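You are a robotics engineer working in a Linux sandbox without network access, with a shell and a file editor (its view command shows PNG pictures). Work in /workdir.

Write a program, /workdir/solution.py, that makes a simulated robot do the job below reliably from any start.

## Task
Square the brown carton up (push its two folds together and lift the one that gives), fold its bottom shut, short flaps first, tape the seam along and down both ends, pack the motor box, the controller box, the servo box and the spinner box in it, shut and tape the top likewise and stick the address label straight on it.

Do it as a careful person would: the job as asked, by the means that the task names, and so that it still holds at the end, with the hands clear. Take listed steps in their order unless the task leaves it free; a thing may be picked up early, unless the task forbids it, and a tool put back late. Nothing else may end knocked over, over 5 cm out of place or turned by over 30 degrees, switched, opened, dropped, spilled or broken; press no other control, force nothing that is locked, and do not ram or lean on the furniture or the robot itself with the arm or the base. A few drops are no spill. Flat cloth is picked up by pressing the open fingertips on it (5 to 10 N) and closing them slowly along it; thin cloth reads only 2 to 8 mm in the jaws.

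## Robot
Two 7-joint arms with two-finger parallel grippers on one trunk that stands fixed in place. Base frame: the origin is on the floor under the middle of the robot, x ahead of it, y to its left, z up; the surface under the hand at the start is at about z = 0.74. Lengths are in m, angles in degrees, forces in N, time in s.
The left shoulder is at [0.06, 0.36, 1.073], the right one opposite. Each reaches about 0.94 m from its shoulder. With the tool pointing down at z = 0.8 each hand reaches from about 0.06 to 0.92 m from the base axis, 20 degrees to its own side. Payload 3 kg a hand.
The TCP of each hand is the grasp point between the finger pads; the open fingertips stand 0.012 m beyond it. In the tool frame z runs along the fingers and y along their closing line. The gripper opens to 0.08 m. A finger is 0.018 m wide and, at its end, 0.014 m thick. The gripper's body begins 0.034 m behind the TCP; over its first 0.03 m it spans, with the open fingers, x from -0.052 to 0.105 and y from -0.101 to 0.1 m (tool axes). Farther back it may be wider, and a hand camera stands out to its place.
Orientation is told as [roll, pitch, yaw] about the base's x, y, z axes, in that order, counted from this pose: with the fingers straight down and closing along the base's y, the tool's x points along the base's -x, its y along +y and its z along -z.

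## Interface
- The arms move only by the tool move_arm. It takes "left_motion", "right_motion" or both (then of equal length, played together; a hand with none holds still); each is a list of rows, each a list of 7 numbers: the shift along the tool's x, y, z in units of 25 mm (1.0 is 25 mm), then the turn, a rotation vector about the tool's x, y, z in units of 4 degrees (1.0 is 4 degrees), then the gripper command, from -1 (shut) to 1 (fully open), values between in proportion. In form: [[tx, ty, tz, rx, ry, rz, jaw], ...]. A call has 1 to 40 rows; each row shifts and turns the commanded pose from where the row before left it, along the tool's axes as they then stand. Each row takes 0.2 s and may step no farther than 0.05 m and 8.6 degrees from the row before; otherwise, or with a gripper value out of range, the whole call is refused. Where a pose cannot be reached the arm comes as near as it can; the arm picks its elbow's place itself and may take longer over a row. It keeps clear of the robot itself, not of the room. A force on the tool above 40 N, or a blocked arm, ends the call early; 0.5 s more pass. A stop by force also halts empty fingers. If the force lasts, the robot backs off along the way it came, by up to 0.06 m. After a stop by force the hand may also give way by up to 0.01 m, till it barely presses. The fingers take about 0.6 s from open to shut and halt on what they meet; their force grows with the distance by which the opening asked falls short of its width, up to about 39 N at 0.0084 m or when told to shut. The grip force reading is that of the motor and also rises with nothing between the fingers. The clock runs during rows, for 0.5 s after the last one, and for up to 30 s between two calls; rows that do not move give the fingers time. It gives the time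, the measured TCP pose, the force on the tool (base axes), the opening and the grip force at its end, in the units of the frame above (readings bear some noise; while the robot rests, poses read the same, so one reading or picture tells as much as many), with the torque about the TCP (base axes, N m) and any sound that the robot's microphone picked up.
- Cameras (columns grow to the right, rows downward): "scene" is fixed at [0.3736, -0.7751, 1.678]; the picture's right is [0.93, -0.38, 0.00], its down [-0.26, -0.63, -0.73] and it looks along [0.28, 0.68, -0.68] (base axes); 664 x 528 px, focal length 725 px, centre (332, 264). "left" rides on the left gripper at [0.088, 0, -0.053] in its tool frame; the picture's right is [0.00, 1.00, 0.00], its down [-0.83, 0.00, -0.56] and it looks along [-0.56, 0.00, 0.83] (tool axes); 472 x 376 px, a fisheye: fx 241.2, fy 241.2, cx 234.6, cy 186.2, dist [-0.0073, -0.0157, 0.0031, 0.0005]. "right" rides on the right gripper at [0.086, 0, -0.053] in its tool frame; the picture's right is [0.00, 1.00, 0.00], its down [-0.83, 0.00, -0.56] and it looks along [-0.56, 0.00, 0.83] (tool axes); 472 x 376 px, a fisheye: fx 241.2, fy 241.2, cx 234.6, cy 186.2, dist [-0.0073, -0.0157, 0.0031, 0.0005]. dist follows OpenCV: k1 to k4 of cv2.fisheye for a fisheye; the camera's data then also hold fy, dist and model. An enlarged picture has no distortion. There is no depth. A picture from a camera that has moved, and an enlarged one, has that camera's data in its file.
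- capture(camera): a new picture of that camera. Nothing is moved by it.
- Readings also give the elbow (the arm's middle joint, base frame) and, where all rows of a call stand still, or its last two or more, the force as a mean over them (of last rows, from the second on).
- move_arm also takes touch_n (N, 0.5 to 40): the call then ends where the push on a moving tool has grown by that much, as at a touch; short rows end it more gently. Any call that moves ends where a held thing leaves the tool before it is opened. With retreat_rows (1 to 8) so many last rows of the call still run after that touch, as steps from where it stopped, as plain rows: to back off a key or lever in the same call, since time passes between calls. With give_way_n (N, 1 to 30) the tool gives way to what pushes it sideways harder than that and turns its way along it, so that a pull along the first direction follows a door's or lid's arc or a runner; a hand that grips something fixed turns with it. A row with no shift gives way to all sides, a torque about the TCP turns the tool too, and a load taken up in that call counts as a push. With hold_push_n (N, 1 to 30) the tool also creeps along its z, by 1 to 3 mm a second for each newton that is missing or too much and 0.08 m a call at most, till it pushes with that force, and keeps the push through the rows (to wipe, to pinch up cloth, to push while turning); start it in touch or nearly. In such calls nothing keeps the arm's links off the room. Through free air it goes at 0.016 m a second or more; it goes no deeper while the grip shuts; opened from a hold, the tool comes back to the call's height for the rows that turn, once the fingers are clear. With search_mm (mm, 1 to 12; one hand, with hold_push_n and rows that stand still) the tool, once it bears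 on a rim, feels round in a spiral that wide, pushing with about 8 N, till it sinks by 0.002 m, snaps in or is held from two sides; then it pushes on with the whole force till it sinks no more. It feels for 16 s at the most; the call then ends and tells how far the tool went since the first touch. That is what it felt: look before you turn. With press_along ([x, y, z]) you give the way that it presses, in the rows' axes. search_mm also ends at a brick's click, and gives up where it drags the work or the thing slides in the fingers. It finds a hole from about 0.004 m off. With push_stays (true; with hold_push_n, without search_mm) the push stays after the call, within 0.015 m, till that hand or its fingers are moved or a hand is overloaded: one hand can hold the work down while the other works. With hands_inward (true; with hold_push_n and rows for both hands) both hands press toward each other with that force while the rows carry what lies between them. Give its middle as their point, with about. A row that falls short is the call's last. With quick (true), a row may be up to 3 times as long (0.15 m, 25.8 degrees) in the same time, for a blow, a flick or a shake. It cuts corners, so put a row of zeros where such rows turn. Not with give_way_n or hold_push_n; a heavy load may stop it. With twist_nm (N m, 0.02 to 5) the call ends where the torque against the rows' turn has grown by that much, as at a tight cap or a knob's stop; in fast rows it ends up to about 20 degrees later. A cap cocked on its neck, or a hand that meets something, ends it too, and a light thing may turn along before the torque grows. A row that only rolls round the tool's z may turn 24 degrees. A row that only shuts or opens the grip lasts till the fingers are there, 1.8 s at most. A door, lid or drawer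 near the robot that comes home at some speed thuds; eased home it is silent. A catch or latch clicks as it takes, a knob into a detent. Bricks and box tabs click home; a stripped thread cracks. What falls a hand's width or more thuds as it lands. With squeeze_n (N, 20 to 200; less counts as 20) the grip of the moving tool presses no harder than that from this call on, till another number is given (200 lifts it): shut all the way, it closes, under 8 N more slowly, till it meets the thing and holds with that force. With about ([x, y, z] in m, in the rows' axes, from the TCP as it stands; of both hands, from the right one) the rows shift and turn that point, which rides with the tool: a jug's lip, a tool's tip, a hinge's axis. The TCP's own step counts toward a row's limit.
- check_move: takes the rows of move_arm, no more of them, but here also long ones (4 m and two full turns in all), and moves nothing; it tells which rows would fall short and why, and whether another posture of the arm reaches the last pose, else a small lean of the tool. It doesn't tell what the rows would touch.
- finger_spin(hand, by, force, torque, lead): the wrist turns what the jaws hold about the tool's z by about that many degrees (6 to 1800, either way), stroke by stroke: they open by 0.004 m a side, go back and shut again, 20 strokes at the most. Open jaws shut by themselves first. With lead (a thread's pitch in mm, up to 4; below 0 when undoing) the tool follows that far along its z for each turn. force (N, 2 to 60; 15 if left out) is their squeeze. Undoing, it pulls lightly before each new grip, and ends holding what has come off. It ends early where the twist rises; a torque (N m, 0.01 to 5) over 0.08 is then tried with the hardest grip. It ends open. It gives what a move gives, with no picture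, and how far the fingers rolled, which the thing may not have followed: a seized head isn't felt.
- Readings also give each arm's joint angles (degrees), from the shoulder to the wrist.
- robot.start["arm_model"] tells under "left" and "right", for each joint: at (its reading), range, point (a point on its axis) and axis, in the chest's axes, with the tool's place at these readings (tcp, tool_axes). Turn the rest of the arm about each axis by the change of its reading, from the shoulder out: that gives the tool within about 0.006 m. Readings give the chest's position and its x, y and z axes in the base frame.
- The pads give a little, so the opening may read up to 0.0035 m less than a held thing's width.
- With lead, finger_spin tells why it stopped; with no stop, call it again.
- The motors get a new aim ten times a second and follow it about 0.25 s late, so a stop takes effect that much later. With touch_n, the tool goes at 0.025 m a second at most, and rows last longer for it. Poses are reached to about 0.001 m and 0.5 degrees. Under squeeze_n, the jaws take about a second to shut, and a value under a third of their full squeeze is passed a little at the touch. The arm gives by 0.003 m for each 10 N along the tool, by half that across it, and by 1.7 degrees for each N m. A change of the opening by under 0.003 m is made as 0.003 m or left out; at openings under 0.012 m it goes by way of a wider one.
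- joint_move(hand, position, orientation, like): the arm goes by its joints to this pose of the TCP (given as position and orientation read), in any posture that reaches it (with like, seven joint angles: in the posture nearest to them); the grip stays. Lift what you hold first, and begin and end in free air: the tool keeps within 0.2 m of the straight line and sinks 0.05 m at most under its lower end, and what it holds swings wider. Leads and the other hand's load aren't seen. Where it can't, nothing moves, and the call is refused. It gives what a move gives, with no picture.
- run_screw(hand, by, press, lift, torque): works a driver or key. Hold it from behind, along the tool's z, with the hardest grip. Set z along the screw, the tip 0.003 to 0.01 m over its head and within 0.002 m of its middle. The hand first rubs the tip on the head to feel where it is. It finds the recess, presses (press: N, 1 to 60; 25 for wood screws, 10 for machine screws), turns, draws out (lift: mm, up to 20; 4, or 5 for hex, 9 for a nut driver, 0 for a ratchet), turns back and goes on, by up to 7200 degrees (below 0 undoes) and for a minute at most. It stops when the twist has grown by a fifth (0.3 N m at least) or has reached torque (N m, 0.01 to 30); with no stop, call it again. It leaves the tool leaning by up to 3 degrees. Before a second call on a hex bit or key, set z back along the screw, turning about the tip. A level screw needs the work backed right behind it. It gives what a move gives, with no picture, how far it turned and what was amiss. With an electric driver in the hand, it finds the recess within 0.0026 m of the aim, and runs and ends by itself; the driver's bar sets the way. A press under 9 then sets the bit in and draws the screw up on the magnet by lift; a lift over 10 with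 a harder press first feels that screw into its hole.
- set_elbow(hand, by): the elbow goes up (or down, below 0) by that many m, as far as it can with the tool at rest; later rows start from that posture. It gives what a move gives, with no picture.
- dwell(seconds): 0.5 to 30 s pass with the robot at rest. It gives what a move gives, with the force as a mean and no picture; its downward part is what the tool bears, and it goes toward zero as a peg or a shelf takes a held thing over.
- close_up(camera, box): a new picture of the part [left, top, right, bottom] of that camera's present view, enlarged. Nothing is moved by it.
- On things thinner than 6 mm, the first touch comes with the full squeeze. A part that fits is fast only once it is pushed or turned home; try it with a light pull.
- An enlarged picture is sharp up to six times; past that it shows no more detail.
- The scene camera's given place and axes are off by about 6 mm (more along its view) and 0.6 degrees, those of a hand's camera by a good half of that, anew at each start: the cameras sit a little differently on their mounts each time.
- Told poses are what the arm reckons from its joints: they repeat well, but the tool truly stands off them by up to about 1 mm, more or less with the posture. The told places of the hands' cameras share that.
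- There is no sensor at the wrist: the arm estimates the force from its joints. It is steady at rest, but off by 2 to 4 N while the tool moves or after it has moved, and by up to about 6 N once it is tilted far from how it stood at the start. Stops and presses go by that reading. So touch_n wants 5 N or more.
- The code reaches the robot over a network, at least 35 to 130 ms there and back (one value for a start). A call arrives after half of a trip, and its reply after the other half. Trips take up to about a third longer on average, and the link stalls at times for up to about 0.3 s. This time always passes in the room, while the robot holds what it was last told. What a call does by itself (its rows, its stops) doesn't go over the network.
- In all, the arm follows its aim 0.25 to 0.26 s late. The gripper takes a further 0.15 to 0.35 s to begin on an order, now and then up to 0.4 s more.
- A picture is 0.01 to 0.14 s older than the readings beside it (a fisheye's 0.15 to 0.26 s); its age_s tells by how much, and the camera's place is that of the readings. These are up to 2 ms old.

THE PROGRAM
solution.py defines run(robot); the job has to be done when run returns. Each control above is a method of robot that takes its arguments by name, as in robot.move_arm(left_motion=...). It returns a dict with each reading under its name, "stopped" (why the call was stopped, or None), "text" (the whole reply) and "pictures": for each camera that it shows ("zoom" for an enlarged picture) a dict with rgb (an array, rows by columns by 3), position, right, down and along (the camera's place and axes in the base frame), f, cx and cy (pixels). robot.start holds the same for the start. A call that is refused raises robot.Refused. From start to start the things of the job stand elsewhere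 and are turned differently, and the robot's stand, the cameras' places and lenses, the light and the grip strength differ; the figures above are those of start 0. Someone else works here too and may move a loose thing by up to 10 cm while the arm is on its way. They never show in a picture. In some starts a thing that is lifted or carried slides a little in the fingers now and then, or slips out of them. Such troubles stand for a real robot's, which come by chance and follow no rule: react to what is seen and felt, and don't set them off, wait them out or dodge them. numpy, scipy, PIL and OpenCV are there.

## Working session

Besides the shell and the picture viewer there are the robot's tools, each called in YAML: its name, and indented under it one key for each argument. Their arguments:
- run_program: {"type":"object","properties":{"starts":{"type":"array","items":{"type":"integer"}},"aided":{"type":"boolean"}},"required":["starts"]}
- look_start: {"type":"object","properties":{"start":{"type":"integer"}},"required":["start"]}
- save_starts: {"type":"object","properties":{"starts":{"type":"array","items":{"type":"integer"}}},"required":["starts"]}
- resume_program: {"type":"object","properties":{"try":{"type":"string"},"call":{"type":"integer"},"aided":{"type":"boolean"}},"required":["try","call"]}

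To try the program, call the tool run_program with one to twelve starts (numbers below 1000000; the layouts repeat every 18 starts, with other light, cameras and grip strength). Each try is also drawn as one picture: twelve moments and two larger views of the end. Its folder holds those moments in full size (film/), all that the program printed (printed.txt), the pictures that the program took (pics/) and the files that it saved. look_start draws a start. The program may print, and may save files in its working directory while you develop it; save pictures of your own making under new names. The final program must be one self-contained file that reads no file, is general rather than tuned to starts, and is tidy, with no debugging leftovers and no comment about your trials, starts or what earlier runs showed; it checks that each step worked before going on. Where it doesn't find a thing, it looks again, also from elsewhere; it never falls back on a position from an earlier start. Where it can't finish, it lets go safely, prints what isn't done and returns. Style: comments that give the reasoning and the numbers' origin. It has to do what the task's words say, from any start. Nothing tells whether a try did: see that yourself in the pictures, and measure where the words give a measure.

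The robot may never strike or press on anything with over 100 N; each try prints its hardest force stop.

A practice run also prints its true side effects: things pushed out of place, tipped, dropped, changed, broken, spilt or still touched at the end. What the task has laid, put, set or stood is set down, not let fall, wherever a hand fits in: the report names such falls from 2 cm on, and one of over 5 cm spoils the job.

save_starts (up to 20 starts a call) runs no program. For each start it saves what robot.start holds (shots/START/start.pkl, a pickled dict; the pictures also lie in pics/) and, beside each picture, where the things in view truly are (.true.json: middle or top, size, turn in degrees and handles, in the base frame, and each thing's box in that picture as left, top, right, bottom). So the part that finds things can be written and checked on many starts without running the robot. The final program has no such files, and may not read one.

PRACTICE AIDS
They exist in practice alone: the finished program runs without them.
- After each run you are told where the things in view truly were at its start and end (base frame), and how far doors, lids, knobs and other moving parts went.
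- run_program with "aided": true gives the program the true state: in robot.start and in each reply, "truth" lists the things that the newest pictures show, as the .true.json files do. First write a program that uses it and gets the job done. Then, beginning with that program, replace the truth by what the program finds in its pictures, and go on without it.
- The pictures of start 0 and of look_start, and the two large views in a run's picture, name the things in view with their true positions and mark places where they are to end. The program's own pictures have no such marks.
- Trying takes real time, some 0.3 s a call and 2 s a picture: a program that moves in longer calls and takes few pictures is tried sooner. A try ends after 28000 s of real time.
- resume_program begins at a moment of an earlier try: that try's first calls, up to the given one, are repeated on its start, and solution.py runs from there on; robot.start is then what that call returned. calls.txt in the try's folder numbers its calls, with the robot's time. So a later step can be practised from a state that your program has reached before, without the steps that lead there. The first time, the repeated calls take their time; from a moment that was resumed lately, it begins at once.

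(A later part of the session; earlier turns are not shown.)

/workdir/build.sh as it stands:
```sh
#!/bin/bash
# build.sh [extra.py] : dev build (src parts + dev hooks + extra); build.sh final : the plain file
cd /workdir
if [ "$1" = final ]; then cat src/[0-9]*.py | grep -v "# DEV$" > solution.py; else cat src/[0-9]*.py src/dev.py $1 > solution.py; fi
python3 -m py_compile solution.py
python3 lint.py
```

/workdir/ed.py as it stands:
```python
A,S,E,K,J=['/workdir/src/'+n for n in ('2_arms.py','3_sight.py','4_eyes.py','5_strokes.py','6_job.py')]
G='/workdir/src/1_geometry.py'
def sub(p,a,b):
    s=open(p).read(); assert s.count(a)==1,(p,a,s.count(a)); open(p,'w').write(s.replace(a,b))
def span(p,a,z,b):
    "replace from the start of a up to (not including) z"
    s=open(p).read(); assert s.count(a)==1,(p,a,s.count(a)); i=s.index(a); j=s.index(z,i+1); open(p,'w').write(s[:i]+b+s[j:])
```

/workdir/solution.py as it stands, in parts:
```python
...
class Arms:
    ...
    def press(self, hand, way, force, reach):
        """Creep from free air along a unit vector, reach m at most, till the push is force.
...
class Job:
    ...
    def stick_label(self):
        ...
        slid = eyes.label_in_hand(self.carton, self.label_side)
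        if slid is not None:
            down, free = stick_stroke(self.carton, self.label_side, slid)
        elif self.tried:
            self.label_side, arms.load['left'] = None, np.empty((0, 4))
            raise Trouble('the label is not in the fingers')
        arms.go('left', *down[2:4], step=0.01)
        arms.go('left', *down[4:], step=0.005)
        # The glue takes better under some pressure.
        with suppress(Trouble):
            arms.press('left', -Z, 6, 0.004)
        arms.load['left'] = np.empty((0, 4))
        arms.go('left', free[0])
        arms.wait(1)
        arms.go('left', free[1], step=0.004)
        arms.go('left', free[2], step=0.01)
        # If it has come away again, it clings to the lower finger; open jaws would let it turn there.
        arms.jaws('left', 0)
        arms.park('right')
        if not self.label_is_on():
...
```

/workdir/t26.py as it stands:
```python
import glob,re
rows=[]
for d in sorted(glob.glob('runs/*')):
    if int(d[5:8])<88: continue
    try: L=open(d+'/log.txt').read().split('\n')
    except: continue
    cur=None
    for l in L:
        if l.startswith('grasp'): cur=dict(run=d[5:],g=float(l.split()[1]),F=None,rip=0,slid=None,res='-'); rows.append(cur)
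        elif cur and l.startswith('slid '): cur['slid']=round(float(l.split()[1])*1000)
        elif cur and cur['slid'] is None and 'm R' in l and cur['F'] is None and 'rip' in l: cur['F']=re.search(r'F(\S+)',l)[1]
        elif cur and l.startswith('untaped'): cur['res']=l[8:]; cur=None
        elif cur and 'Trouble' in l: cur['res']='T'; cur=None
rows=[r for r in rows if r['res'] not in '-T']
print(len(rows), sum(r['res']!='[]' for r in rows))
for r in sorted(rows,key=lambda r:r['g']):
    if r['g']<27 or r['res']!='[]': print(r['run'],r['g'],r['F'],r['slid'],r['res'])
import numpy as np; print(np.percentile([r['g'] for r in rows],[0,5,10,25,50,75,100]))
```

```bash
cd /workdir && python3 t26.py; sed -n '/^== 6/,/^== 7/p' runs/110_start84/log.txt | cut -c1-170 | grep -A16 grasp | head -48
```

```text
79 2
110_start84 20.0 3,-0,-3 -6 []
110_start84 20.0 4,-3,-3 -7 ['the far end']
102_start50 20.2 3,0,-1 3 []
102_start50 20.2 1,1,-0 3 []
110_start84 20.3 4,-1,-2 1 []
110_start84 20.4 3,-1,-3 3 ['the far end']
105_start61 20.6 3,-0,-5 0 []
105_start61 20.7 4,-1,-5 0 []
110_start88 22.5 6,1,-1 0 []
110_start88 22.9 4,2,0 2 []
109_start77 23.7 6,-1,-6 1 []
109_start77 23.9 5,-2,-7 0 []
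108_start72 24.1 5,2,-3 1 []
108_start72 24.3 6,1,-4 2 []
108_start64 24.6 5,-0,-3 0 []
109_start80 24.9 5,1,-5 -1 []
109_start80 25.2 6,0,-6 0 []
108_start64 25.3 4,-1,-2 -1 []
110_start90 25.9 6,0,-6 -3 []
110_start90 26.2 6,2,-5 0 []
108_start68 26.8 6,-1,-3 -1 []
109_start74 26.8 6,-3,-2 -2 []
[20.   20.29 22.14 26.5  32.9  38.35 45.  ]
grasp 20.4
  [248]j L 501,101,1101 F1,1,0 w70 q29,-17,1,139,5,38,-10  | 
  [249]j L 511,54,1077 F2,-0,-1 w70 q32,-9,3,134,-10,36,22  | 
  [250]j L 513,-0,1050 F1,0,-1 w70 q32,-1,9,129,-26,34,56  | 
  [251]j R 713,-238,1090 F-1,-0,-3 w22 q-61,35,76,109,-1,42,56  | 
  [252]j R 766,-15,1194 F-0,-1,-2 w22 q-21,42,54,78,45,50,85  | 
  [253]m L 514,1,1050 F2,0,-2 w80 R 767,-13,1194 F-1,1,-1 w22  | 
  [254]m L 514,0,990 F0,1,-1 w80  | 
  [255]m L 514,1,942 F1,-1,5 w45  | kb=75 fb=75
  [256]d  | fb=76
  [257]m L 514,-0,929 F-1,0,7 w44  | kb=89 fb=89 ft=1 C=582,-82,864,y-4,t90
  [258]m R 763,-13,1048 F-1,-1,-2 w22  | kb=90
  [259]d  | 
[261]m R 716,-11,1087 F3,-1,-3 w24  heard: rip | fb=90 gun@r(-37,22,7)
  [262]m R 760,-13,1111 F0,-1,-2 w22  |  gun@r(-40,18,8)
  [263]m R 760,-12,1108 F-1,-2,-1 w22  | 
  [264]m R 760,-12,1106 F-0,-1,-1 w22  | 
--
grasp 20.0
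  [357]j L 514,4,1049 F0,-1,-2 w80 q38,-1,2,130,-26,34,56  | 
  [358]j R 717,-228,1115 F-0,-0,-2 w22 q-62,33,77,108,2,40,54  | 
  [359]j R 768,-10,1194 F-2,0,-2 w22 q-22,45,59,77,39,48,87  | 
  [360]m L 514,3,1050 F1,-0,-2 w80 R 767,-11,1195 F-1,-0,-2 w22  | 
  [361]m L 514,2,991 F0,-0,-2 w80  | 
  [362]m L 514,3,941 F-0,-0,-2 w45  | 
  [363]d  | 
  [364]m L 514,2,928 F0,0,2 w45  | 
  [365]m R 761,-10,1049 F-1,-1,-1 w22  | ft=1
  [366]d  | 
[368]m R 715,-8,1088 F3,-0,-3 w24  heard: rip | kt=1 gun@r(-35,22,7)
  [369]m R 759,-10,1112 F-0,-1,-1 w22  |  gun@r(-39,18,8)
  [370]m R 758,-10,1110 F-1,-1,-0 w22  | 
  [371]m R 758,-10,1106 F-1,-1,-1 w22  | 
  [372]m R 758,-11,1104 F-0,-1,-1 w22  | 
  [373]m R 759,-10,1101 F-0,0,-3 w22  | 
```

```bash
cd /workdir && python3 - <<'E'
from ed import *
sub(J,"""        # The glue takes better under some pressure.
        with suppress(Trouble):
            arms.press('left', -Z, 6, 0.004)
""","")
E
./build.sh final && wc -l solution.py && grep -c DEV solution.py; cp solution.py final_111.py
```

```text
2703 solution.py
0
```

run_program:
  starts: [91,92,93,94,95,96,97,98,99,100]

```text
start 91: the program ran to its end; ended at 1263 s after 828 calls; force stops 0; side effects: none; picture: runs/111_start91/film.png
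truly, at the start (base frame, m): brown carton middle [0.453, 0.005, 0.742], turned 142.0 degrees; motor box middle [0.493, 0.244, 0.759], turned 53.0 degrees; brown carton inside top [0.479, 0.038, 0.818], turned 142.0 degrees; controller box middle [0.606, 0.38, 0.752], turned -117.0 degrees; servo box middle [0.684, 0.104, 0.755], turned 122.0 degrees; spinner box middle [0.748, 0.284, 0.76], turned 115.0 degrees; address label middle [0.867, 0.295, 0.815], turned -59.0 degrees; brown carton left wall middle [0.481, -0.017, 0.748], turned to 2.0 degrees (shut 90.0, open 0.0); brown carton left top flap middle [0.43, -0.082, 0.748], turned to 0.0 degrees (shut 90.0, open 0.0); brown carton left bottom flap middle [0.532, 0.048, 0.748], turned to 0.0 degrees (shut 90.0, open 0.0); brown carton right bottom flap middle [0.359, 0.184, 0.744], turned to -0.0 degrees (shut 90.0, open 0.0); brown carton back bottom flap middle [0.389, 0.165, 0.751], turned to 0.0 degrees (shut 90.0, open 0.0); brown carton front top flap middle [0.4, -0.063, 0.742], turned to 0.0 degrees (shut 90.0, open 0.0); brown carton front bottom flap middle [0.507, 0.072, 0.742], turned to 0.0 degrees (shut 90.0, open 0.0); brown carton right wall middle [0.308, 0.119, 0.744], turned to 2.0 degrees (shut 90.0, open 0.0); brown carton back wall middle [0.336, 0.097, 0.751], turned to 178.0 degrees (shut 90.0, open 0.0)
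truly, at the end (base frame, m): brown carton middle [0.593, -0.066, 0.79], turned -180.0 degrees; motor box middle [0.593, 0.041, 0.763], turned 0.0 degrees; controller box middle [0.592, 0.037, 0.794], turned 1.0 degrees; servo box middle [0.594, -0.04, 0.759], turned 90.0 degrees; spinner box middle [0.593, -0.04, 0.794], turned -1.0 degrees; address label middle [0.595, 0.05, 0.84], turned -90.0 degrees; red tape gun middle [0.622, -0.438, 0.769], turned -11.0 degrees; brown carton back top flap middle [0.591, 0.049, 0.838], turned to 90.5 degrees (shut 90.0, open 0.0); brown carton back wall middle [0.591, 0.087, 0.79], turned to 91.0 degrees (shut 90.0, open 0.0); brown carton right top flap middle [0.518, 0.011, 0.829], turned to 98.2 degrees (shut 90.0, open 0.0); brown carton front top flap middle [0.593, -0.028, 0.838], turned to 90.6 degrees (shut 90.0, open 0.0); brown carton right wall middle [0.48, 0.011, 0.79], turned to 89.0 degrees (shut 90.0, open 0.0)
truly, parts that move: brown carton left wall turns from 90 (shut) to 0 (open) degrees: 2 at the start, 2 to 135 on the way, 89 at the end; brown carton left top flap turns from 90 (shut) to 0 (open) degrees: 0 at the start, 0 to 172 on the way, 100.1 at the end; brown carton left bottom flap turns from 90 (shut) to 0 (open) degrees: 0 at the start, 0 to 170.6 on the way, 95.1 at the end; brown carton right bottom flap turns from 90 (shut) to 0 (open) degrees: -0 at the start, -0 to 172 on the way, 96.3 at the end; brown carton back bottom flap turns from 90 (shut) to 0 (open) degrees: 0 at the start, -0.3 to 90.9 on the way, 90 at the end; brown carton front top flap turns from 90 (shut) to 0 (open) degrees: 0 at the start, -138.3 to 90.8 on the way, 90.6 at the end; brown carton front bottom flap turns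 from 90 (shut) to 0 (open) degrees: 0 at the start, 0 to 90.8 on the way, 90.1 at the end; brown carton right wall turns from 90 (shut) to 0 (open) degrees: 2 at the start, 2 to 89.9 on the way, 89 at the end
Trouble: stopped in row 10 (right hand): the held thing left the tool; the commanded pose is now the measured one.
Trouble: the motor box has been moved.
Trouble: stopped (right hand): the held thing left the tool; the commanded pose is now the measured one.
Trouble: the label is not on the carton.
The carton is packed, taped and labelled.

start 92: the program ran to its end; ended at 1104 s after 677 calls; force stops 0; side effects: none; picture: runs/111_start92/film.png
truly, at the start (base frame, m): motor box middle [0.718, 0.281, 0.759], turned 69.0 degrees; brown carton inside top [0.587, 0.1, 0.818], turned -155.0 degrees; controller box middle [0.512, 0.359, 0.752], turned -147.0 degrees; servo box middle [0.736, 0.4, 0.755], turned -24.0 degrees; spinner box middle [0.604, 0.267, 0.76], turned -110.0 degrees; address label middle [0.864, 0.293, 0.815], turned -97.0 degrees; brown carton front top flap middle [0.642, -0.016, 0.742], turned to 0.0 degrees (shut 90.0, open 0.0); brown carton back top flap middle [0.507, -0.08, 0.751], turned to 0.0 degrees (shut 90.0, open 0.0); brown carton left top flap middle [0.672, 0.002, 0.748], turned to 0.0 degrees (shut 90.0, open 0.0); brown carton right top flap middle [0.473, -0.092, 0.744], turned to -0.0 degrees (shut 90.0, open 0.0); red tape gun middle [0.618, -0.339, 0.769], turned 1.0 degrees; brown carton back wall middle [0.47, -0.002, 0.751], turned to 178.0 degrees (shut 90.0, open 0.0); brown carton left wall middle [0.637, 0.077, 0.748], turned to 2.0 degrees (shut 90.0, open 0.0); brown carton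 right wall middle [0.438, -0.018, 0.744], turned to 2.0 degrees (shut 90.0, open 0.0); leaflet middle [0.926, -0.064, 0.873], turned -89.0 degrees; brown carton left bottom flap middle [0.602, 0.151, 0.748], turned to 0.0 degrees (shut 90.0, open 0.0)
truly, at the end (base frame, m): brown carton middle [0.601, -0.065, 0.79], turned 179.0 degrees; motor box middle [0.602, 0.041, 0.763], turned 179.0 degrees; controller box middle [0.603, 0.038, 0.794], turned -1.0 degrees; servo box middle [0.602, -0.038, 0.758], turned 89.0 degrees; spinner box middle [0.603, -0.035, 0.793], turned -90.0 degrees; address label middle [0.603, 0.052, 0.84], turned -90.0 degrees; red tape gun middle [0.62, -0.34, 0.769], turned 0.0 degrees; brown carton back top flap middle [0.598, 0.05, 0.838], turned to 90.5 degrees (shut 90.0, open 0.0); brown carton back wall middle [0.598, 0.088, 0.79], turned to 91.7 degrees (shut 90.0, open 0.0); brown carton right top flap middle [0.526, 0.013, 0.829], turned to 98.1 degrees (shut 90.0, open 0.0); brown carton front top flap middle [0.602, -0.027, 0.838], turned to 90.6 degrees (shut 90.0, open 0.0); brown carton right wall middle [0.488, 0.013, 0.79], turned to 88.3 degrees (shut 90.0, open 0.0)
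truly, parts that move: brown carton front top flap turns from 90 (shut) to 0 (open) degrees: 0 at the start, -136.2 to 90.7 on the way, 90.6 at the end; brown carton back top flap turns from 90 (shut) to 0 (open) degrees: 0 at the start, -138.4 to 90.6 on the way, 90.5 at the end; brown carton left top flap turns from 90 (shut) to 0 (open) degrees: 0 at the start, 0 to 172 on the way, 100.1 at the end; brown carton right top flap turns from 90 (shut) to 0 (open) degrees: -0 at the start, -0 to 169.2 on the way, 98.1 at the end; brown carton back wall turns from 90 (shut) to 0 (open) degrees: 178 at the start, 45 to 178 on the way, 91.7 at the end; brown carton left wall turns from 90 (shut) to 0 (open) degrees: 2 at the start, 2 to 135 on the way, 88.3 at the end; brown carton right wall turns from 90 (shut) to 0 (open) degrees: 2 at the start, 2 to 135 on the way, 88.3 at the end; brown carton left bottom flap turns from 90 (shut) to 0 (open) degrees: 0 at the start, 0 to 171.7 on the way, 95.9 at the end
The carton is packed, taped and labelled.

start 93: the program ran to its end; ended at 1122 s after 717 calls; force stops 0; side effects: none; picture: runs/111_start93/film.png
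truly, at the start (base frame, m): motor box middle [0.65, 0.242, 0.759], turned -59.0 degrees; brown carton inside top [0.594, 0.047, 0.818], turned -119.0 degrees; controller box middle [0.481, 0.228, 0.752], turned 159.0 degrees; servo box middle [0.717, 0.462, 0.755], turned -64.0 degrees; spinner box middle [0.671, 0.333, 0.76], turned 46.0 degrees; address label middle [0.84, 0.385, 0.815], turned -94.0 degrees; brown carton back bottom flap middle [0.483, -0.063, 0.751], turned to 0.0 degrees (shut 90.0, open 0.0); brown carton right bottom flap middle [0.47, -0.096, 0.744], turned to -0.0 degrees (shut 90.0, open 0.0); brown carton back wall middle [0.559, -0.105, 0.751], turned to 178.0 degrees (shut 90.0, open 0.0); brown carton right wall middle [0.542, -0.136, 0.744], turned to 2.0 degrees (shut 90.0, open 0.0); brown carton back top flap middle [0.635, -0.146, 0.751], turned to 0.0 degrees (shut 90.0, open 0.0); brown carton front bottom flap middle [0.555, 0.068, 0.742], turned to 0.0 degrees (shut 90.0, open 0.0); brown carton right top flap middle [0.615, -0.175, 0.744], turned to -0.0 degrees (shut 90.0, open 0.0); brown carton left bottom flap middle [0.575, 0.097, 0.748], turned to 0.0 degrees (shut 90.0, open 0.0); brown carton left wall middle [0.648, 0.058, 0.748], turned to 2.0 degrees (shut 90.0, open 0.0); brown carton front top flap middle [0.707, -0.015, 0.742], turned to 0.0 degrees (shut 90.0, open 0.0)
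truly, at the end (base frame, m): brown carton middle [0.579, -0.066, 0.79], turned 178.0 degrees; motor box middle [0.58, 0.043, 0.763], turned -2.0 degrees; controller box middle [0.582, 0.038, 0.794], turned -2.0 degrees; servo box middle [0.579, -0.038, 0.759], turned 87.0 degrees; spinner box middle [0.579, -0.038, 0.794], turned 177.0 degrees; address label middle [0.584, 0.05, 0.84], turned -91.0 degrees; red tape gun middle [0.65, -0.376, 0.769], turned -9.0 degrees; brown carton back top flap middle [0.582, 0.049, 0.838], turned to 90.7 degrees (shut 90.0, open 0.0); brown carton back wall middle [0.583, 0.088, 0.79], turned to 90.6 degrees (shut 90.0, open 0.0); brown carton right top flap middle [0.507, 0.014, 0.829], turned to 97.3 degrees (shut 90.0, open 0.0); brown carton front top flap middle [0.58, -0.028, 0.838], turned to 90.7 degrees (shut 90.0, open 0.0); brown carton right wall middle [0.469, 0.015, 0.79], turned to 89.4 degrees (shut 90.0, open 0.0)
truly, parts that move: brown carton back bottom flap turns from 90 (shut) to 0 (open) degrees: 0 at the start, -0.4 to 90.9 on the way, 90 at the end; brown carton right bottom flap turns from 90 (shut) to 0 (open) degrees: -0 at the start, -0 to 172 on the way, 96.5 at the end; brown carton back wall turns from 90 (shut) to 0 (open) degrees: 178 at the start, 45 to 178 on the way, 90.6 at the end; brown carton right wall turns from 90 (shut) to 0 (open) degrees: 2 at the start, 2 to 135 on the way, 89.4 at the end; brown carton back top flap turns from 90 (shut) to 0 (open) degrees: 0 at the start, -136.8 to 90.7 on the way, 90.7 at the end; brown carton front bottom flap turns from 90 (shut) to 0 (open) degrees: 0 at the start, 0 to 90.9 on the way, 90.3 at the end; brown carton right top flap turns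 from 90 (shut) to 0 (open) degrees: -0 at the start, -0 to 168.1 on the way, 97.3 at the end; brown carton left bottom flap turns from 90 (shut) to 0 (open) degrees: 0 at the start, 0 to 172 on the way, 96.4 at the end
The carton is packed, taped and labelled.

start 94: the program ran to its end; ended at 1150 s after 747 calls; force stops 0; side effects: none; picture: runs/111_start94/film.png
truly, at the start (base frame, m): brown carton middle [0.605, 0.033, 0.742], turned -116.0 degrees; motor box middle [0.642, 0.247, 0.759], turned -56.0 degrees; brown carton inside top [0.567, 0.052, 0.818], turned -116.0 degrees; controller box middle [0.504, 0.298, 0.752], turned -170.0 degrees; servo box middle [0.77, 0.236, 0.755], turned -74.0 degrees; spinner box middle [0.677, 0.378, 0.76], turned 49.0 degrees; address label middle [0.945, 0.222, 0.815], turned -80.0 degrees; brown carton back bottom flap middle [0.462, -0.063, 0.751], turned to 0.0 degrees (shut 90.0, open 0.0); brown carton back wall middle [0.539, -0.101, 0.751], turned to 178.0 degrees (shut 90.0, open 0.0); brown carton right bottom flap middle [0.45, -0.097, 0.744], turned to -0.0 degrees (shut 90.0, open 0.0); brown carton right wall middle [0.524, -0.133, 0.744], turned to 2.0 degrees (shut 90.0, open 0.0); brown carton front bottom flap middle [0.528, 0.071, 0.742], turned to 0.0 degrees (shut 90.0, open 0.0); brown carton back top flap middle [0.617, -0.139, 0.751], turned to 0.0 degrees (shut 90.0, open 0.0); brown carton left bottom flap middle [0.547, 0.101, 0.748], turned to 0.0 degrees (shut 90.0, open 0.0); brown carton left wall middle [0.621, 0.065, 0.748], turned to 2.0 degrees (shut 90.0, open 0.0); brown carton front top flap middle [0.683, -0.005, 0.742], turned to 0.0 degrees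 (shut 90.0, open 0.0)
truly, at the end (base frame, m): brown carton middle [0.612, -0.063, 0.79], turned 179.0 degrees; motor box middle [0.611, 0.045, 0.763], turned 179.0 degrees; controller box middle [0.612, 0.042, 0.794], turned -1.0 degrees; servo box middle [0.611, -0.036, 0.759], turned -91.0 degrees; spinner box middle [0.611, -0.034, 0.794], turned 179.0 degrees; address label middle [0.615, 0.054, 0.84], turned -91.0 degrees; brown carton back top flap middle [0.611, 0.053, 0.838], turned to 90.7 degrees (shut 90.0, open 0.0); red tape gun middle [0.68, -0.395, 0.769], turned 22.0 degrees; brown carton back wall middle [0.612, 0.091, 0.79], turned to 91.1 degrees (shut 90.0, open 0.0); brown carton right top flap middle [0.538, 0.016, 0.828], turned to 99.6 degrees (shut 90.0, open 0.0); brown carton front top flap middle [0.612, -0.024, 0.838], turned to 90.7 degrees (shut 90.0, open 0.0); brown carton right wall middle [0.5, 0.016, 0.79], turned to 88.9 degrees (shut 90.0, open 0.0)
truly, parts that move: brown carton back bottom flap turns from 90 (shut) to 0 (open) degrees: 0 at the start, -0.1 to 90.9 on the way, 90 at the end; brown carton back wall turns from 90 (shut) to 0 (open) degrees: 178 at the start, 45 to 178 on the way, 91.1 at the end; brown carton right bottom flap turns from 90 (shut) to 0 (open) degrees: -0 at the start, -0 to 172 on the way, 96.5 at the end; brown carton right wall turns from 90 (shut) to 0 (open) degrees: 2 at the start, 2 to 135 on the way, 88.9 at the end; brown carton front bottom flap turns from 90 (shut) to 0 (open) degrees: 0 at the start, 0 to 90.8 on the way, 90.1 at the end; brown carton back top flap turns from 90 (shut) to 0 (open) degrees: 0 at the start, -138.1 to 90.8 on the way, 90.7 at the end; brown carton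 left bottom flap turns from 90 (shut) to 0 (open) degrees: 0 at the start, 0 to 170.4 on the way, 94.9 at the end; brown carton left wall turns from 90 (shut) to 0 (open) degrees: 2 at the start, 2 to 135 on the way, 88.9 at the end
Trouble: the motor box has been moved.
The carton is packed, taped and labelled.

start 95: the program ran to its end; ended at 1196 s after 769 calls; force stops 0; side effects: none; picture: runs/111_start95/film.png
truly, at the start (base frame, m): brown carton middle [0.598, -0.01, 0.742], turned -94.0 degrees; motor box middle [0.652, 0.223, 0.759], turned -98.0 degrees; brown carton inside top [0.556, -0.007, 0.818], turned -94.0 degrees; controller box middle [0.585, 0.351, 0.752], turned 89.0 degrees; servo box middle [0.74, 0.32, 0.755], turned -107.0 degrees; spinner box middle [0.9, 0.407, 0.76], turned -39.0 degrees; address label middle [0.865, 0.241, 0.815], turned -90.0 degrees; brown carton back top flap middle [0.673, -0.166, 0.751], turned to 0.0 degrees (shut 90.0, open 0.0); brown carton back wall middle [0.586, -0.16, 0.751], turned to 178.0 degrees (shut 90.0, open 0.0); brown carton back bottom flap middle [0.5, -0.153, 0.751], turned to 0.0 degrees (shut 90.0, open 0.0); brown carton front top flap middle [0.684, -0.017, 0.742], turned to 0.0 degrees (shut 90.0, open 0.0); brown carton left top flap middle [0.683, 0.019, 0.748], turned to 0.0 degrees (shut 90.0, open 0.0); brown carton left wall middle [0.6, 0.025, 0.748], turned to 2.0 degrees (shut 90.0, open 0.0); leaflet middle [0.951, -0.083, 0.873], turned -97.0 degrees; brown carton front bottom flap middle [0.512, -0.004, 0.742], turned to 0.0 degrees (shut 90.0, open 0.0); brown carton left bottom flap middle [0.518, 0.031, 0.748], turned to 0.0 degrees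 (shut 90.0, open 0.0)
truly, at the end (base frame, m): brown carton middle [0.608, -0.068, 0.79], turned 177.0 degrees; motor box middle [0.613, 0.04, 0.763], turned -3.0 degrees; controller box middle [0.612, 0.036, 0.794], turned 178.0 degrees; servo box middle [0.608, -0.042, 0.759], turned -92.0 degrees; spinner box middle [0.61, -0.038, 0.794], turned 178.0 degrees; address label middle [0.615, 0.048, 0.84], turned -92.0 degrees; brown carton back top flap middle [0.611, 0.048, 0.838], turned to 90.5 degrees (shut 90.0, open 0.0); brown carton right top flap middle [0.537, 0.013, 0.83], turned to 95.7 degrees (shut 90.0, open 0.0); brown carton back wall middle [0.613, 0.086, 0.79], turned to 90.7 degrees (shut 90.0, open 0.0); brown carton front top flap middle [0.61, -0.029, 0.838], turned to 90.6 degrees (shut 90.0, open 0.0); brown carton right wall middle [0.499, 0.014, 0.79], turned to 89.3 degrees (shut 90.0, open 0.0)
truly, parts that move: brown carton back top flap turns from 90 (shut) to 0 (open) degrees: 0 at the start, -138.2 to 90.7 on the way, 90.5 at the end; brown carton back wall turns from 90 (shut) to 0 (open) degrees: 178 at the start, 45 to 178 on the way, 90.7 at the end; brown carton back bottom flap turns from 90 (shut) to 0 (open) degrees: 0 at the start, -0.1 to 91 on the way, 90 at the end; brown carton front top flap turns from 90 (shut) to 0 (open) degrees: 0 at the start, -137.5 to 90.9 on the way, 90.6 at the end; brown carton left top flap turns from 90 (shut) to 0 (open) degrees: 0 at the start, 0 to 172 on the way, 99.9 at the end; brown carton left wall turns from 90 (shut) to 0 (open) degrees: 2 at the start, 2 to 135 on the way, 89.3 at the end; brown carton front bottom flap turns from 90 (shut) to 0 (open) degrees: 0 at the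 start, 0 to 91 on the way, 90.2 at the end; brown carton left bottom flap turns from 90 (shut) to 0 (open) degrees: 0 at the start, 0 to 172 on the way, 96.6 at the end
Trouble: the label is not on the carton.
The carton is packed, taped and labelled.

start 96: the program ran to its end; ended at 1095 s after 685 calls; force stops 0; side effects: none; picture: runs/111_start96/film.png
truly, at the start (base frame, m): motor box middle [0.636, 0.189, 0.759], turned 162.0 degrees; brown carton inside top [0.687, -0.015, 0.818], turned -151.0 degrees; controller box middle [0.635, 0.364, 0.752], turned 169.0 degrees; servo box middle [0.807, 0.161, 0.755], turned -153.0 degrees; spinner box middle [0.72, 0.227, 0.76], turned 134.0 degrees; address label middle [0.867, 0.337, 0.815], turned -109.0 degrees; brown carton back wall middle [0.575, -0.124, 0.751], turned to 178.0 degrees (shut 90.0, open 0.0); brown carton back bottom flap middle [0.534, -0.048, 0.751], turned to 0.0 degrees (shut 90.0, open 0.0); brown carton right bottom flap middle [0.505, -0.069, 0.744], turned to -0.0 degrees (shut 90.0, open 0.0); brown carton back top flap middle [0.617, -0.2, 0.751], turned to 0.0 degrees (shut 90.0, open 0.0); brown carton front bottom flap middle [0.666, 0.024, 0.742], turned to 0.0 degrees (shut 90.0, open 0.0); brown carton front top flap middle [0.748, -0.128, 0.742], turned to 0.0 degrees (shut 90.0, open 0.0); brown carton left wall middle [0.738, -0.035, 0.748], turned to 2.0 degrees (shut 90.0, open 0.0); brown carton left bottom flap middle [0.698, 0.037, 0.748], turned to 0.0 degrees (shut 90.0, open 0.0); brown carton left top flap middle [0.777, -0.108, 0.748], turned to 0.0 degrees (shut 90.0, open 0.0); red tape gun middle [0.772, -0.382, 0.769],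 turned 3.0 degrees
truly, at the end (base frame, m): brown carton middle [0.597, -0.084, 0.79], turned 176.0 degrees; motor box middle [0.605, 0.023, 0.763], turned -4.0 degrees; controller box middle [0.603, 0.019, 0.794], turned 177.0 degrees; servo box middle [0.599, -0.058, 0.759], turned 86.0 degrees; spinner box middle [0.599, -0.057, 0.794], turned 176.0 degrees; address label middle [0.606, 0.034, 0.84], turned -94.0 degrees; brown carton front top flap middle [0.599, -0.046, 0.837], turned to 90.8 degrees (shut 90.0, open 0.0); brown carton back top flap middle [0.603, 0.031, 0.837], turned to 90.8 degrees (shut 90.0, open 0.0); brown carton right top flap middle [0.527, -0.002, 0.827], turned to 100.1 degrees (shut 90.0, open 0.0); brown carton back wall middle [0.606, 0.069, 0.79], turned to 90.5 degrees (shut 90.0, open 0.0)
truly, parts that move: brown carton back wall turns from 90 (shut) to 0 (open) degrees: 178 at the start, 45 to 178 on the way, 90.5 at the end; brown carton back bottom flap turns from 90 (shut) to 0 (open) degrees: 0 at the start, -0.3 to 90.9 on the way, 90 at the end; brown carton right bottom flap turns from 90 (shut) to 0 (open) degrees: -0 at the start, -0 to 172 on the way, 96.1 at the end; brown carton back top flap turns from 90 (shut) to 0 (open) degrees: 0 at the start, -137.3 to 90.9 on the way, 90.8 at the end; brown carton front bottom flap turns from 90 (shut) to 0 (open) degrees: 0 at the start, 0 to 91 on the way, 90.2 at the end; brown carton front top flap turns from 90 (shut) to 0 (open) degrees: 0 at the start, -138.2 to 90.9 on the way, 90.8 at the end; brown carton left wall turns from 90 (shut) to 0 (open) degrees: 2 at the start, 2 to 135 on the way, 89.5 at the end; brown carton left bottom flap turns from 90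 (shut) to 0 (open) degrees: 0 at the start, 0 to 172 on the way, 96.7 at the end
The carton is packed, taped and labelled.

start 97: the program ran to its end; ended at 1288 s after 820 calls; force stops 0; side effects: none; picture: runs/111_start97/film.png
truly, at the start (base frame, m): motor box middle [0.69, 0.205, 0.759], turned -90.0 degrees; brown carton inside top [0.62, 0.046, 0.818], turned -170.0 degrees; controller box middle [0.503, 0.197, 0.752], turned -101.0 degrees; servo box middle [0.79, 0.185, 0.755], turned -85.0 degrees; spinner box middle [0.775, 0.322, 0.76], turned 117.0 degrees; address label middle [0.881, 0.314, 0.815], turned -71.0 degrees; brown carton back wall middle [0.48, -0.022, 0.751], turned to 178.0 degrees (shut 90.0, open 0.0); brown carton back top flap middle [0.496, -0.107, 0.751], turned to 0.0 degrees (shut 90.0, open 0.0); brown carton back bottom flap middle [0.465, 0.063, 0.751], turned to 0.0 degrees (shut 90.0, open 0.0); brown carton right bottom flap middle [0.431, 0.053, 0.744], turned to -0.0 degrees (shut 90.0, open 0.0); brown carton front top flap middle [0.643, -0.08, 0.742], turned to 0.0 degrees (shut 90.0, open 0.0); brown carton left wall middle [0.662, 0.011, 0.748], turned to 2.0 degrees (shut 90.0, open 0.0); brown carton left top flap middle [0.677, -0.07, 0.748], turned to 0.0 degrees (shut 90.0, open 0.0); brown carton front bottom flap middle [0.612, 0.09, 0.742], turned to 0.0 degrees (shut 90.0, open 0.0); brown carton left bottom flap middle [0.648, 0.092, 0.748], turned to 0.0 degrees (shut 90.0, open 0.0)
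truly, at the end (base frame, m): brown carton middle [0.605, -0.066, 0.79], turned 179.0 degrees; motor box middle [0.608, 0.043, 0.763], turned 179.0 degrees; controller box middle [0.608, 0.037, 0.794], turned -3.0 degrees; servo box middle [0.606, -0.04, 0.759], turned -91.0 degrees; spinner box middle [0.607, -0.037, 0.794], turned -1.0 degrees; address label middle [0.61, 0.052, 0.84], turned -92.0 degrees; brown carton back top flap middle [0.607, 0.049, 0.838], turned to 90.6 degrees (shut 90.0, open 0.0); brown carton back wall middle [0.608, 0.087, 0.79], turned to 90.6 degrees (shut 90.0, open 0.0); brown carton right top flap middle [0.532, 0.013, 0.829], turned to 97.5 degrees (shut 90.0, open 0.0); brown carton front top flap middle [0.606, -0.028, 0.838], turned to 90.7 degrees (shut 90.0, open 0.0); brown carton right wall middle [0.495, 0.013, 0.79], turned to 89.4 degrees (shut 90.0, open 0.0)
truly, parts that move: brown carton back wall turns from 90 (shut) to 0 (open) degrees: 178 at the start, 45 to 178 on the way, 90.6 at the end; brown carton back top flap turns from 90 (shut) to 0 (open) degrees: 0 at the start, -138.4 to 90.8 on the way, 90.6 at the end; brown carton back bottom flap turns from 90 (shut) to 0 (open) degrees: 0 at the start, -0.2 to 90.9 on the way, 90 at the end; brown carton right bottom flap turns from 90 (shut) to 0 (open) degrees: -0 at the start, -0 to 172 on the way, 96.4 at the end; brown carton front top flap turns from 90 (shut) to 0 (open) degrees: 0 at the start, -138.2 to 90.9 on the way, 90.7 at the end; brown carton left wall turns from 90 (shut) to 0 (open) degrees: 2 at the start, 2 to 135 on the way, 89.4 at the end; brown carton left top flap turns from 90 (shut) to 0 (open) degrees: 0 at the start, 0 to 172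 on the way, 100 at the end; brown carton front bottom flap turns from 90 (shut) to 0 (open) degrees: 0 at the start, 0 to 90.9 on the way, 90.1 at the end
Trouble: the motor box has been moved.
Trouble: the servo box has been moved.
Trouble: the label is not on the carton.
The carton is packed, taped and labelled.

start 98: the program ran to its end; ended at 1211 s after 767 calls; force stops 0; side effects: none; picture: runs/111_start98/film.png
truly, at the start (base frame, m): brown carton middle [0.654, 0.021, 0.742], turned -85.0 degrees; motor box middle [0.651, 0.214, 0.759], turned -144.0 degrees; brown carton inside top [0.612, 0.017, 0.818], turned -85.0 degrees; controller box middle [0.634, 0.334, 0.752], turned 117.0 degrees; servo box middle [0.608, 0.429, 0.755], turned 112.0 degrees; spinner box middle [0.778, 0.22, 0.76], turned 163.0 degrees; address label middle [0.782, 0.378, 0.815], turned -103.0 degrees; brown carton back wall middle [0.666, -0.129, 0.751], turned to 178.0 degrees (shut 90.0, open 0.0); brown carton back bottom flap middle [0.58, -0.136, 0.751], turned to 0.0 degrees (shut 90.0, open 0.0); brown carton back top flap middle [0.752, -0.122, 0.751], turned to 0.0 degrees (shut 90.0, open 0.0); red tape gun middle [0.6, -0.31, 0.769], turned -2.0 degrees; brown carton front bottom flap middle [0.568, 0.014, 0.742], turned to 0.0 degrees (shut 90.0, open 0.0); brown carton left wall middle [0.651, 0.056, 0.748], turned to 2.0 degrees (shut 90.0, open 0.0); brown carton front top flap middle [0.74, 0.028, 0.742], turned to 0.0 degrees (shut 90.0, open 0.0); brown carton left bottom flap middle [0.569, 0.049, 0.748], turned to 0.0 degrees (shut 90.0, open 0.0); brown carton left top flap middle [0.733, 0.062, 0.748], turned to 0.0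 degrees (shut 90.0, open 0.0)
truly, at the end (base frame, m): brown carton middle [0.601, -0.071, 0.79], turned -180.0 degrees; motor box middle [0.599, 0.035, 0.763], turned 1.0 degrees; controller box middle [0.6, 0.032, 0.794], turned -179.0 degrees; servo box middle [0.6, -0.045, 0.759], turned -90.0 degrees; spinner box middle [0.601, -0.042, 0.794], turned -90.0 degrees; address label middle [0.6, 0.044, 0.84], turned -89.0 degrees; red tape gun middle [0.601, -0.309, 0.769], turned -3.0 degrees; brown carton back top flap middle [0.598, 0.044, 0.838], turned to 90.7 degrees (shut 90.0, open 0.0); brown carton back wall middle [0.598, 0.082, 0.79], turned to 90.8 degrees (shut 90.0, open 0.0); brown carton front top flap middle [0.6, -0.033, 0.838], turned to 90.7 degrees (shut 90.0, open 0.0); brown carton right top flap middle [0.525, 0.005, 0.829], turned to 98.3 degrees (shut 90.0, open 0.0)
truly, parts that move: brown carton back wall turns from 90 (shut) to 0 (open) degrees: 178 at the start, 45 to 178 on the way, 90.8 at the end; brown carton back bottom flap turns from 90 (shut) to 0 (open) degrees: 0 at the start, -0.2 to 90.9 on the way, 90 at the end; brown carton back top flap turns from 90 (shut) to 0 (open) degrees: 0 at the start, -138.6 to 90.8 on the way, 90.7 at the end; brown carton front bottom flap turns from 90 (shut) to 0 (open) degrees: 0 at the start, 0 to 90.9 on the way, 90.2 at the end; brown carton left wall turns from 90 (shut) to 0 (open) degrees: 2 at the start, 2 to 135 on the way, 89.2 at the end; brown carton front top flap turns from 90 (shut) to 0 (open) degrees: 0 at the start, -136.6 to 90.9 on the way, 90.7 at the end; brown carton left bottom flap turns from 90 (shut) to 0 (open) degrees: 0 at the start, 0 to 172 on the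 way, 96.6 at the end; brown carton left top flap turns from 90 (shut) to 0 (open) degrees: 0 at the start, 0 to 172 on the way, 100.2 at the end
Trouble: the servo box has been moved.
Trouble: the servo box has been moved.
The carton is packed, taped and labelled.

start 99: the program ran to its end; ended at 1168 s after 759 calls; force stops 0; side effects: none; picture: runs/111_start99/film.png
truly, at the start (base frame, m): motor box middle [0.817, 0.448, 0.759], turned 75.0 degrees; brown carton inside top [0.587, 0.026, 0.818], turned -92.0 degrees; controller box middle [0.644, 0.224, 0.752], turned -69.0 degrees; servo box middle [0.678, 0.417, 0.755], turned -117.0 degrees; spinner box middle [0.756, 0.274, 0.76], turned 7.0 degrees; address label middle [0.906, 0.37, 0.815], turned -89.0 degrees; brown carton back wall middle [0.623, -0.126, 0.751], turned to 178.0 degrees (shut 90.0, open 0.0); brown carton back bottom flap middle [0.537, -0.122, 0.751], turned to 0.0 degrees (shut 90.0, open 0.0); brown carton right wall middle [0.621, -0.161, 0.744], turned to 2.0 degrees (shut 90.0, open 0.0); brown carton right bottom flap middle [0.539, -0.157, 0.744], turned to -0.0 degrees (shut 90.0, open 0.0); brown carton back top flap middle [0.709, -0.129, 0.751], turned to 0.0 degrees (shut 90.0, open 0.0); brown carton right top flap middle [0.704, -0.164, 0.744], turned to -0.0 degrees (shut 90.0, open 0.0); brown carton front bottom flap middle [0.543, 0.028, 0.742], turned to 0.0 degrees (shut 90.0, open 0.0); brown carton left wall middle [0.63, 0.059, 0.748], turned to 2.0 degrees (shut 90.0, open 0.0); brown carton left bottom flap middle [0.548, 0.063, 0.748], turned to 0.0 degrees (shut 90.0, open 0.0); brown carton front top flap middle [0.715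, 0.021, 0.742], turned to 0.0 degrees (shut 90.0, open 0.0)
truly, at the end (base frame, m): brown carton middle [0.611, -0.068, 0.79], turned 180.0 degrees; motor box middle [0.609, 0.041, 0.763], turned 0.0 degrees; controller box middle [0.611, 0.036, 0.794], turned 179.0 degrees; servo box middle [0.609, -0.041, 0.759], turned -91.0 degrees; spinner box middle [0.61, -0.04, 0.794], turned 90.0 degrees; address label middle [0.613, 0.051, 0.84], turned -90.0 degrees; brown carton back top flap middle [0.608, 0.048, 0.838], turned to 90.6 degrees (shut 90.0, open 0.0); brown carton back wall middle [0.609, 0.086, 0.79], turned to 91.5 degrees (shut 90.0, open 0.0); brown carton right top flap middle [0.536, 0.01, 0.829], turned to 97.3 degrees (shut 90.0, open 0.0); red tape gun middle [0.701, -0.319, 0.769], turned 27.0 degrees; brown carton front top flap middle [0.611, -0.03, 0.838], turned to 90.6 degrees (shut 90.0, open 0.0); brown carton right wall middle [0.498, 0.01, 0.79], turned to 88.5 degrees (shut 90.0, open 0.0)
truly, parts that move: brown carton back wall turns from 90 (shut) to 0 (open) degrees: 178 at the start, 45 to 178 on the way, 91.5 at the end; brown carton back bottom flap turns from 90 (shut) to 0 (open) degrees: 0 at the start, -0.3 to 90.8 on the way, 90 at the end; brown carton right wall turns from 90 (shut) to 0 (open) degrees: 2 at the start, 2 to 135 on the way, 88.5 at the end; brown carton right bottom flap turns from 90 (shut) to 0 (open) degrees: -0 at the start, -0 to 172 on the way, 96.3 at the end; brown carton back top flap turns from 90 (shut) to 0 (open) degrees: 0 at the start, -137.7 to 90.6 on the way, 90.6 at the end; brown carton right top flap turns from 90 (shut) to 0 (open) degrees: -0 at the start, -0 to 168.5 on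 the way, 97.3 at the end; brown carton front bottom flap turns from 90 (shut) to 0 (open) degrees: 0 at the start, 0 to 90.8 on the way, 90.1 at the end; brown carton left wall turns from 90 (shut) to 0 (open) degrees: 2 at the start, 2 to 135 on the way, 88.5 at the end
Trouble: the motor box has been moved.
Trouble: the controller box has been moved.
The carton is packed, taped and labelled.

start 100: the program ran to its end; ended at 1237 s after 750 calls; force stops 0; side effects: none; picture: runs/111_start100/film.png
truly, at the start (base frame, m): motor box middle [0.611, 0.221, 0.759], turned -107.0 degrees; brown carton inside top [0.636, 0.031, 0.818], turned -176.0 degrees; controller box middle [0.599, 0.335, 0.752], turned 40.0 degrees; servo box middle [0.8, 0.154, 0.755], turned -154.0 degrees; spinner box middle [0.782, 0.277, 0.76], turned 1.0 degrees; address label middle [0.86, 0.276, 0.815], turned -88.0 degrees; brown carton back wall middle [0.49, -0.022, 0.751], turned to 178.0 degrees (shut 90.0, open 0.0); brown carton back top flap middle [0.496, -0.108, 0.751], turned to 0.0 degrees (shut 90.0, open 0.0); brown carton back bottom flap middle [0.483, 0.064, 0.751], turned to 0.0 degrees (shut 90.0, open 0.0); brown carton front bottom flap middle [0.633, 0.075, 0.742], turned to 0.0 degrees (shut 90.0, open 0.0); brown carton front top flap middle [0.645, -0.097, 0.742], turned to 0.0 degrees (shut 90.0, open 0.0); brown carton left bottom flap middle [0.668, 0.073, 0.748], turned to 0.0 degrees (shut 90.0, open 0.0); brown carton left wall middle [0.674, -0.009, 0.748], turned to 2.0 degrees (shut 90.0, open 0.0); brown carton left top flap middle [0.68, -0.091, 0.748], turned to 0.0 degrees (shut 90.0, open 0.0); red tape gun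 middle [0.63, -0.302, 0.769], turned -2.0 degrees
truly, at the end (base frame, m): brown carton middle [0.611, -0.074, 0.79], turned 179.0 degrees; motor box middle [0.61, 0.029, 0.762], turned -1.0 degrees; controller box middle [0.611, 0.029, 0.793], turned 179.0 degrees; servo box middle [0.61, -0.048, 0.758], turned -91.0 degrees; spinner box middle [0.609, -0.047, 0.793], turned -91.0 degrees; address label middle [0.612, 0.045, 0.84], turned -90.0 degrees; red tape gun middle [0.63, -0.302, 0.769], turned -2.0 degrees; brown carton back top flap middle [0.607, 0.041, 0.838], turned to 90.5 degrees (shut 90.0, open 0.0); brown carton front top flap middle [0.611, -0.036, 0.838], turned to 90.5 degrees (shut 90.0, open 0.0); brown carton back wall middle [0.608, 0.08, 0.79], turned to 92.0 degrees (shut 90.0, open 0.0); brown carton right top flap middle [0.535, 0.005, 0.829], turned to 97.9 degrees (shut 90.0, open 0.0)
truly, parts that move: brown carton back wall turns from 90 (shut) to 0 (open) degrees: 178 at the start, 45 to 178 on the way, 92 at the end; brown carton back top flap turns from 90 (shut) to 0 (open) degrees: 0 at the start, -138.3 to 90.6 on the way, 90.5 at the end; brown carton back bottom flap turns from 90 (shut) to 0 (open) degrees: 0 at the start, 0 to 90.8 on the way, 90 at the end; brown carton front bottom flap turns from 90 (shut) to 0 (open) degrees: 0 at the start, 0 to 90.7 on the way, 90 at the end; brown carton front top flap turns from 90 (shut) to 0 (open) degrees: 0 at the start, -137.1 to 90.6 on the way, 90.5 at the end; brown carton left bottom flap turns from 90 (shut) to 0 (open) degrees: 0 at the start, 0 to 170.4 on the way, 95.1 at the end; brown carton left wall turns from 90 (shut) to 0 (open) degrees: 2 at the start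, 2 to 135 on the way, 88 at the end; brown carton left top flap turns from 90 (shut) to 0 (open) degrees: 0 at the start, 0 to 171.9 on the way, 99.9 at the end
Trouble: the spinner box has been moved.
The carton is packed, taped and labelled.
```

```bash
cd /workdir; ls runs/111_start91 runs/111_start91/film; ls runs/111_start91/pics | wc -l; ls runs/111_start91/pics | tail -12; cat t8.py; grep -n "def untaped" -A52 src/4_eyes.py
```

```text
runs/111_start91:
calls.txt
film
film.png
pics
printed.txt
solution.py

runs/111_start91/film:
00_0s.png
01_48s.png
02_83s.png
03_136s.png
04_193s.png
05_307s.png
06_438s.png
07_634s.png
08_744s.png
09_925s.png
10_1079s.png
11_1263s.png
214
822_zoom.json
822_zoom.png
826_zoom.json
826_zoom.png
830_zoom.json
830_zoom.png
841_zoom.json
841_zoom.png
856_zoom.json
856_zoom.png
884_zoom.json
884_zoom.png
from off import *
import sys
ims=[]
for run in sys.argv[1:]:
    S=shots(run)
    for tag in ('tape the bottom','tape the top'):
        s=[x for x in S if x['tag']==tag]
        if s: ims+=[cv2.resize(x['data']['rgb'][...,::-1],(400,320)) for x in s[-2:]]
sheet(ims,4,0.8)
566:    def untaped(self, carton):
567-        """Look at the shut carton from beyond each end. Returns the parts that show no tape."""
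568-        bare = []
569-        for hand, end, name in (('right', 1, 'far'), ('left', -1, 'near')):
570-            edge = placed(vec(end * (HALF_LONG - 0.03), 0, top_of(carton)), carton.place)
571-            out = end * turn(Z, carton.place[2]) @ X
572-            self.aim(hand, edge, [turn(Z, -aside) @ out * far + high * Z
573-                                  for aside in (0, 25, 45) for far, high in ((0.16, 0.2), (0.12, 0.22))])
574-            picture = self.zoom(hand, edge, 0.12)
575-            if not all(shows_tape(picture, carton, end * OUTER_LONG, down) for down in (0.016, 0.029)):
576-                bare.append(f'the {name} end')
577-            # Glare on the top may hide the tape in one view, so there any view counts.
578-            if not all(any(shows_tape(view, carton, end * x, 0) for view in (picture, *self.views))
579-                       for x in np.linspace(0, 0.096, 5)):
580-                bare.append(f"the seam's {name} half")
581-        return bare
582-
583-    # ---- the label, off its feeder ----
584-
585-    def label_in_hand(self, carton, side):
586-        """How the label, which the left hand holds above the carton, has slid in the fingers.
587-
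588-        Returns its shift and turn (x, y, yaw) in its own axes, or None if it is not there."""
589-        axes = label_axes(self.arms.pose('left'), side)
590-
591-        def shape(x):
592-            # It droops by x[3], some 5 degrees.
593-            return axes.p + placed(LABEL + vec(LABEL_HELD, 0, -LABEL_Z), x) @ (axes.R @ turn(Y, x[3])).T
594-        guess = vec(0, 0, 0, 5)
595-        middle, ahead = shape(guess).mean((0, 1)), turn(Z, carton.place[2]) @ X
596-        self.aim('right', middle, [turn(Z, -aside) @ ahead * far + high * Z
597-                                   for aside in (25, 0, 45) for far, high in ((0.14, 0.22), (0.12, 0.25))])
598-        found = fit_label(self.zoom('right', middle, 0.08), carton, shape, guess, (0.01, 0.01, 10, 3))
599-        return None if found is None else found[:3]
600-
601-    def label_on(self, carton, expected):
602-        """The label's place on the carton's top, in the carton's axes; None if it is not there."""
603-        def shape(x):
604-            return placed(placed(LABEL + (top_of(carton) - LABEL_Z) * Z, x), carton.place)
605-        picture = self.look('left', shape(expected).mean((0, 1)), 0.11, 0.24)
606-        return fit_label(picture, carton, shape, expected, (0.02, 0.02, 10))
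607-
```

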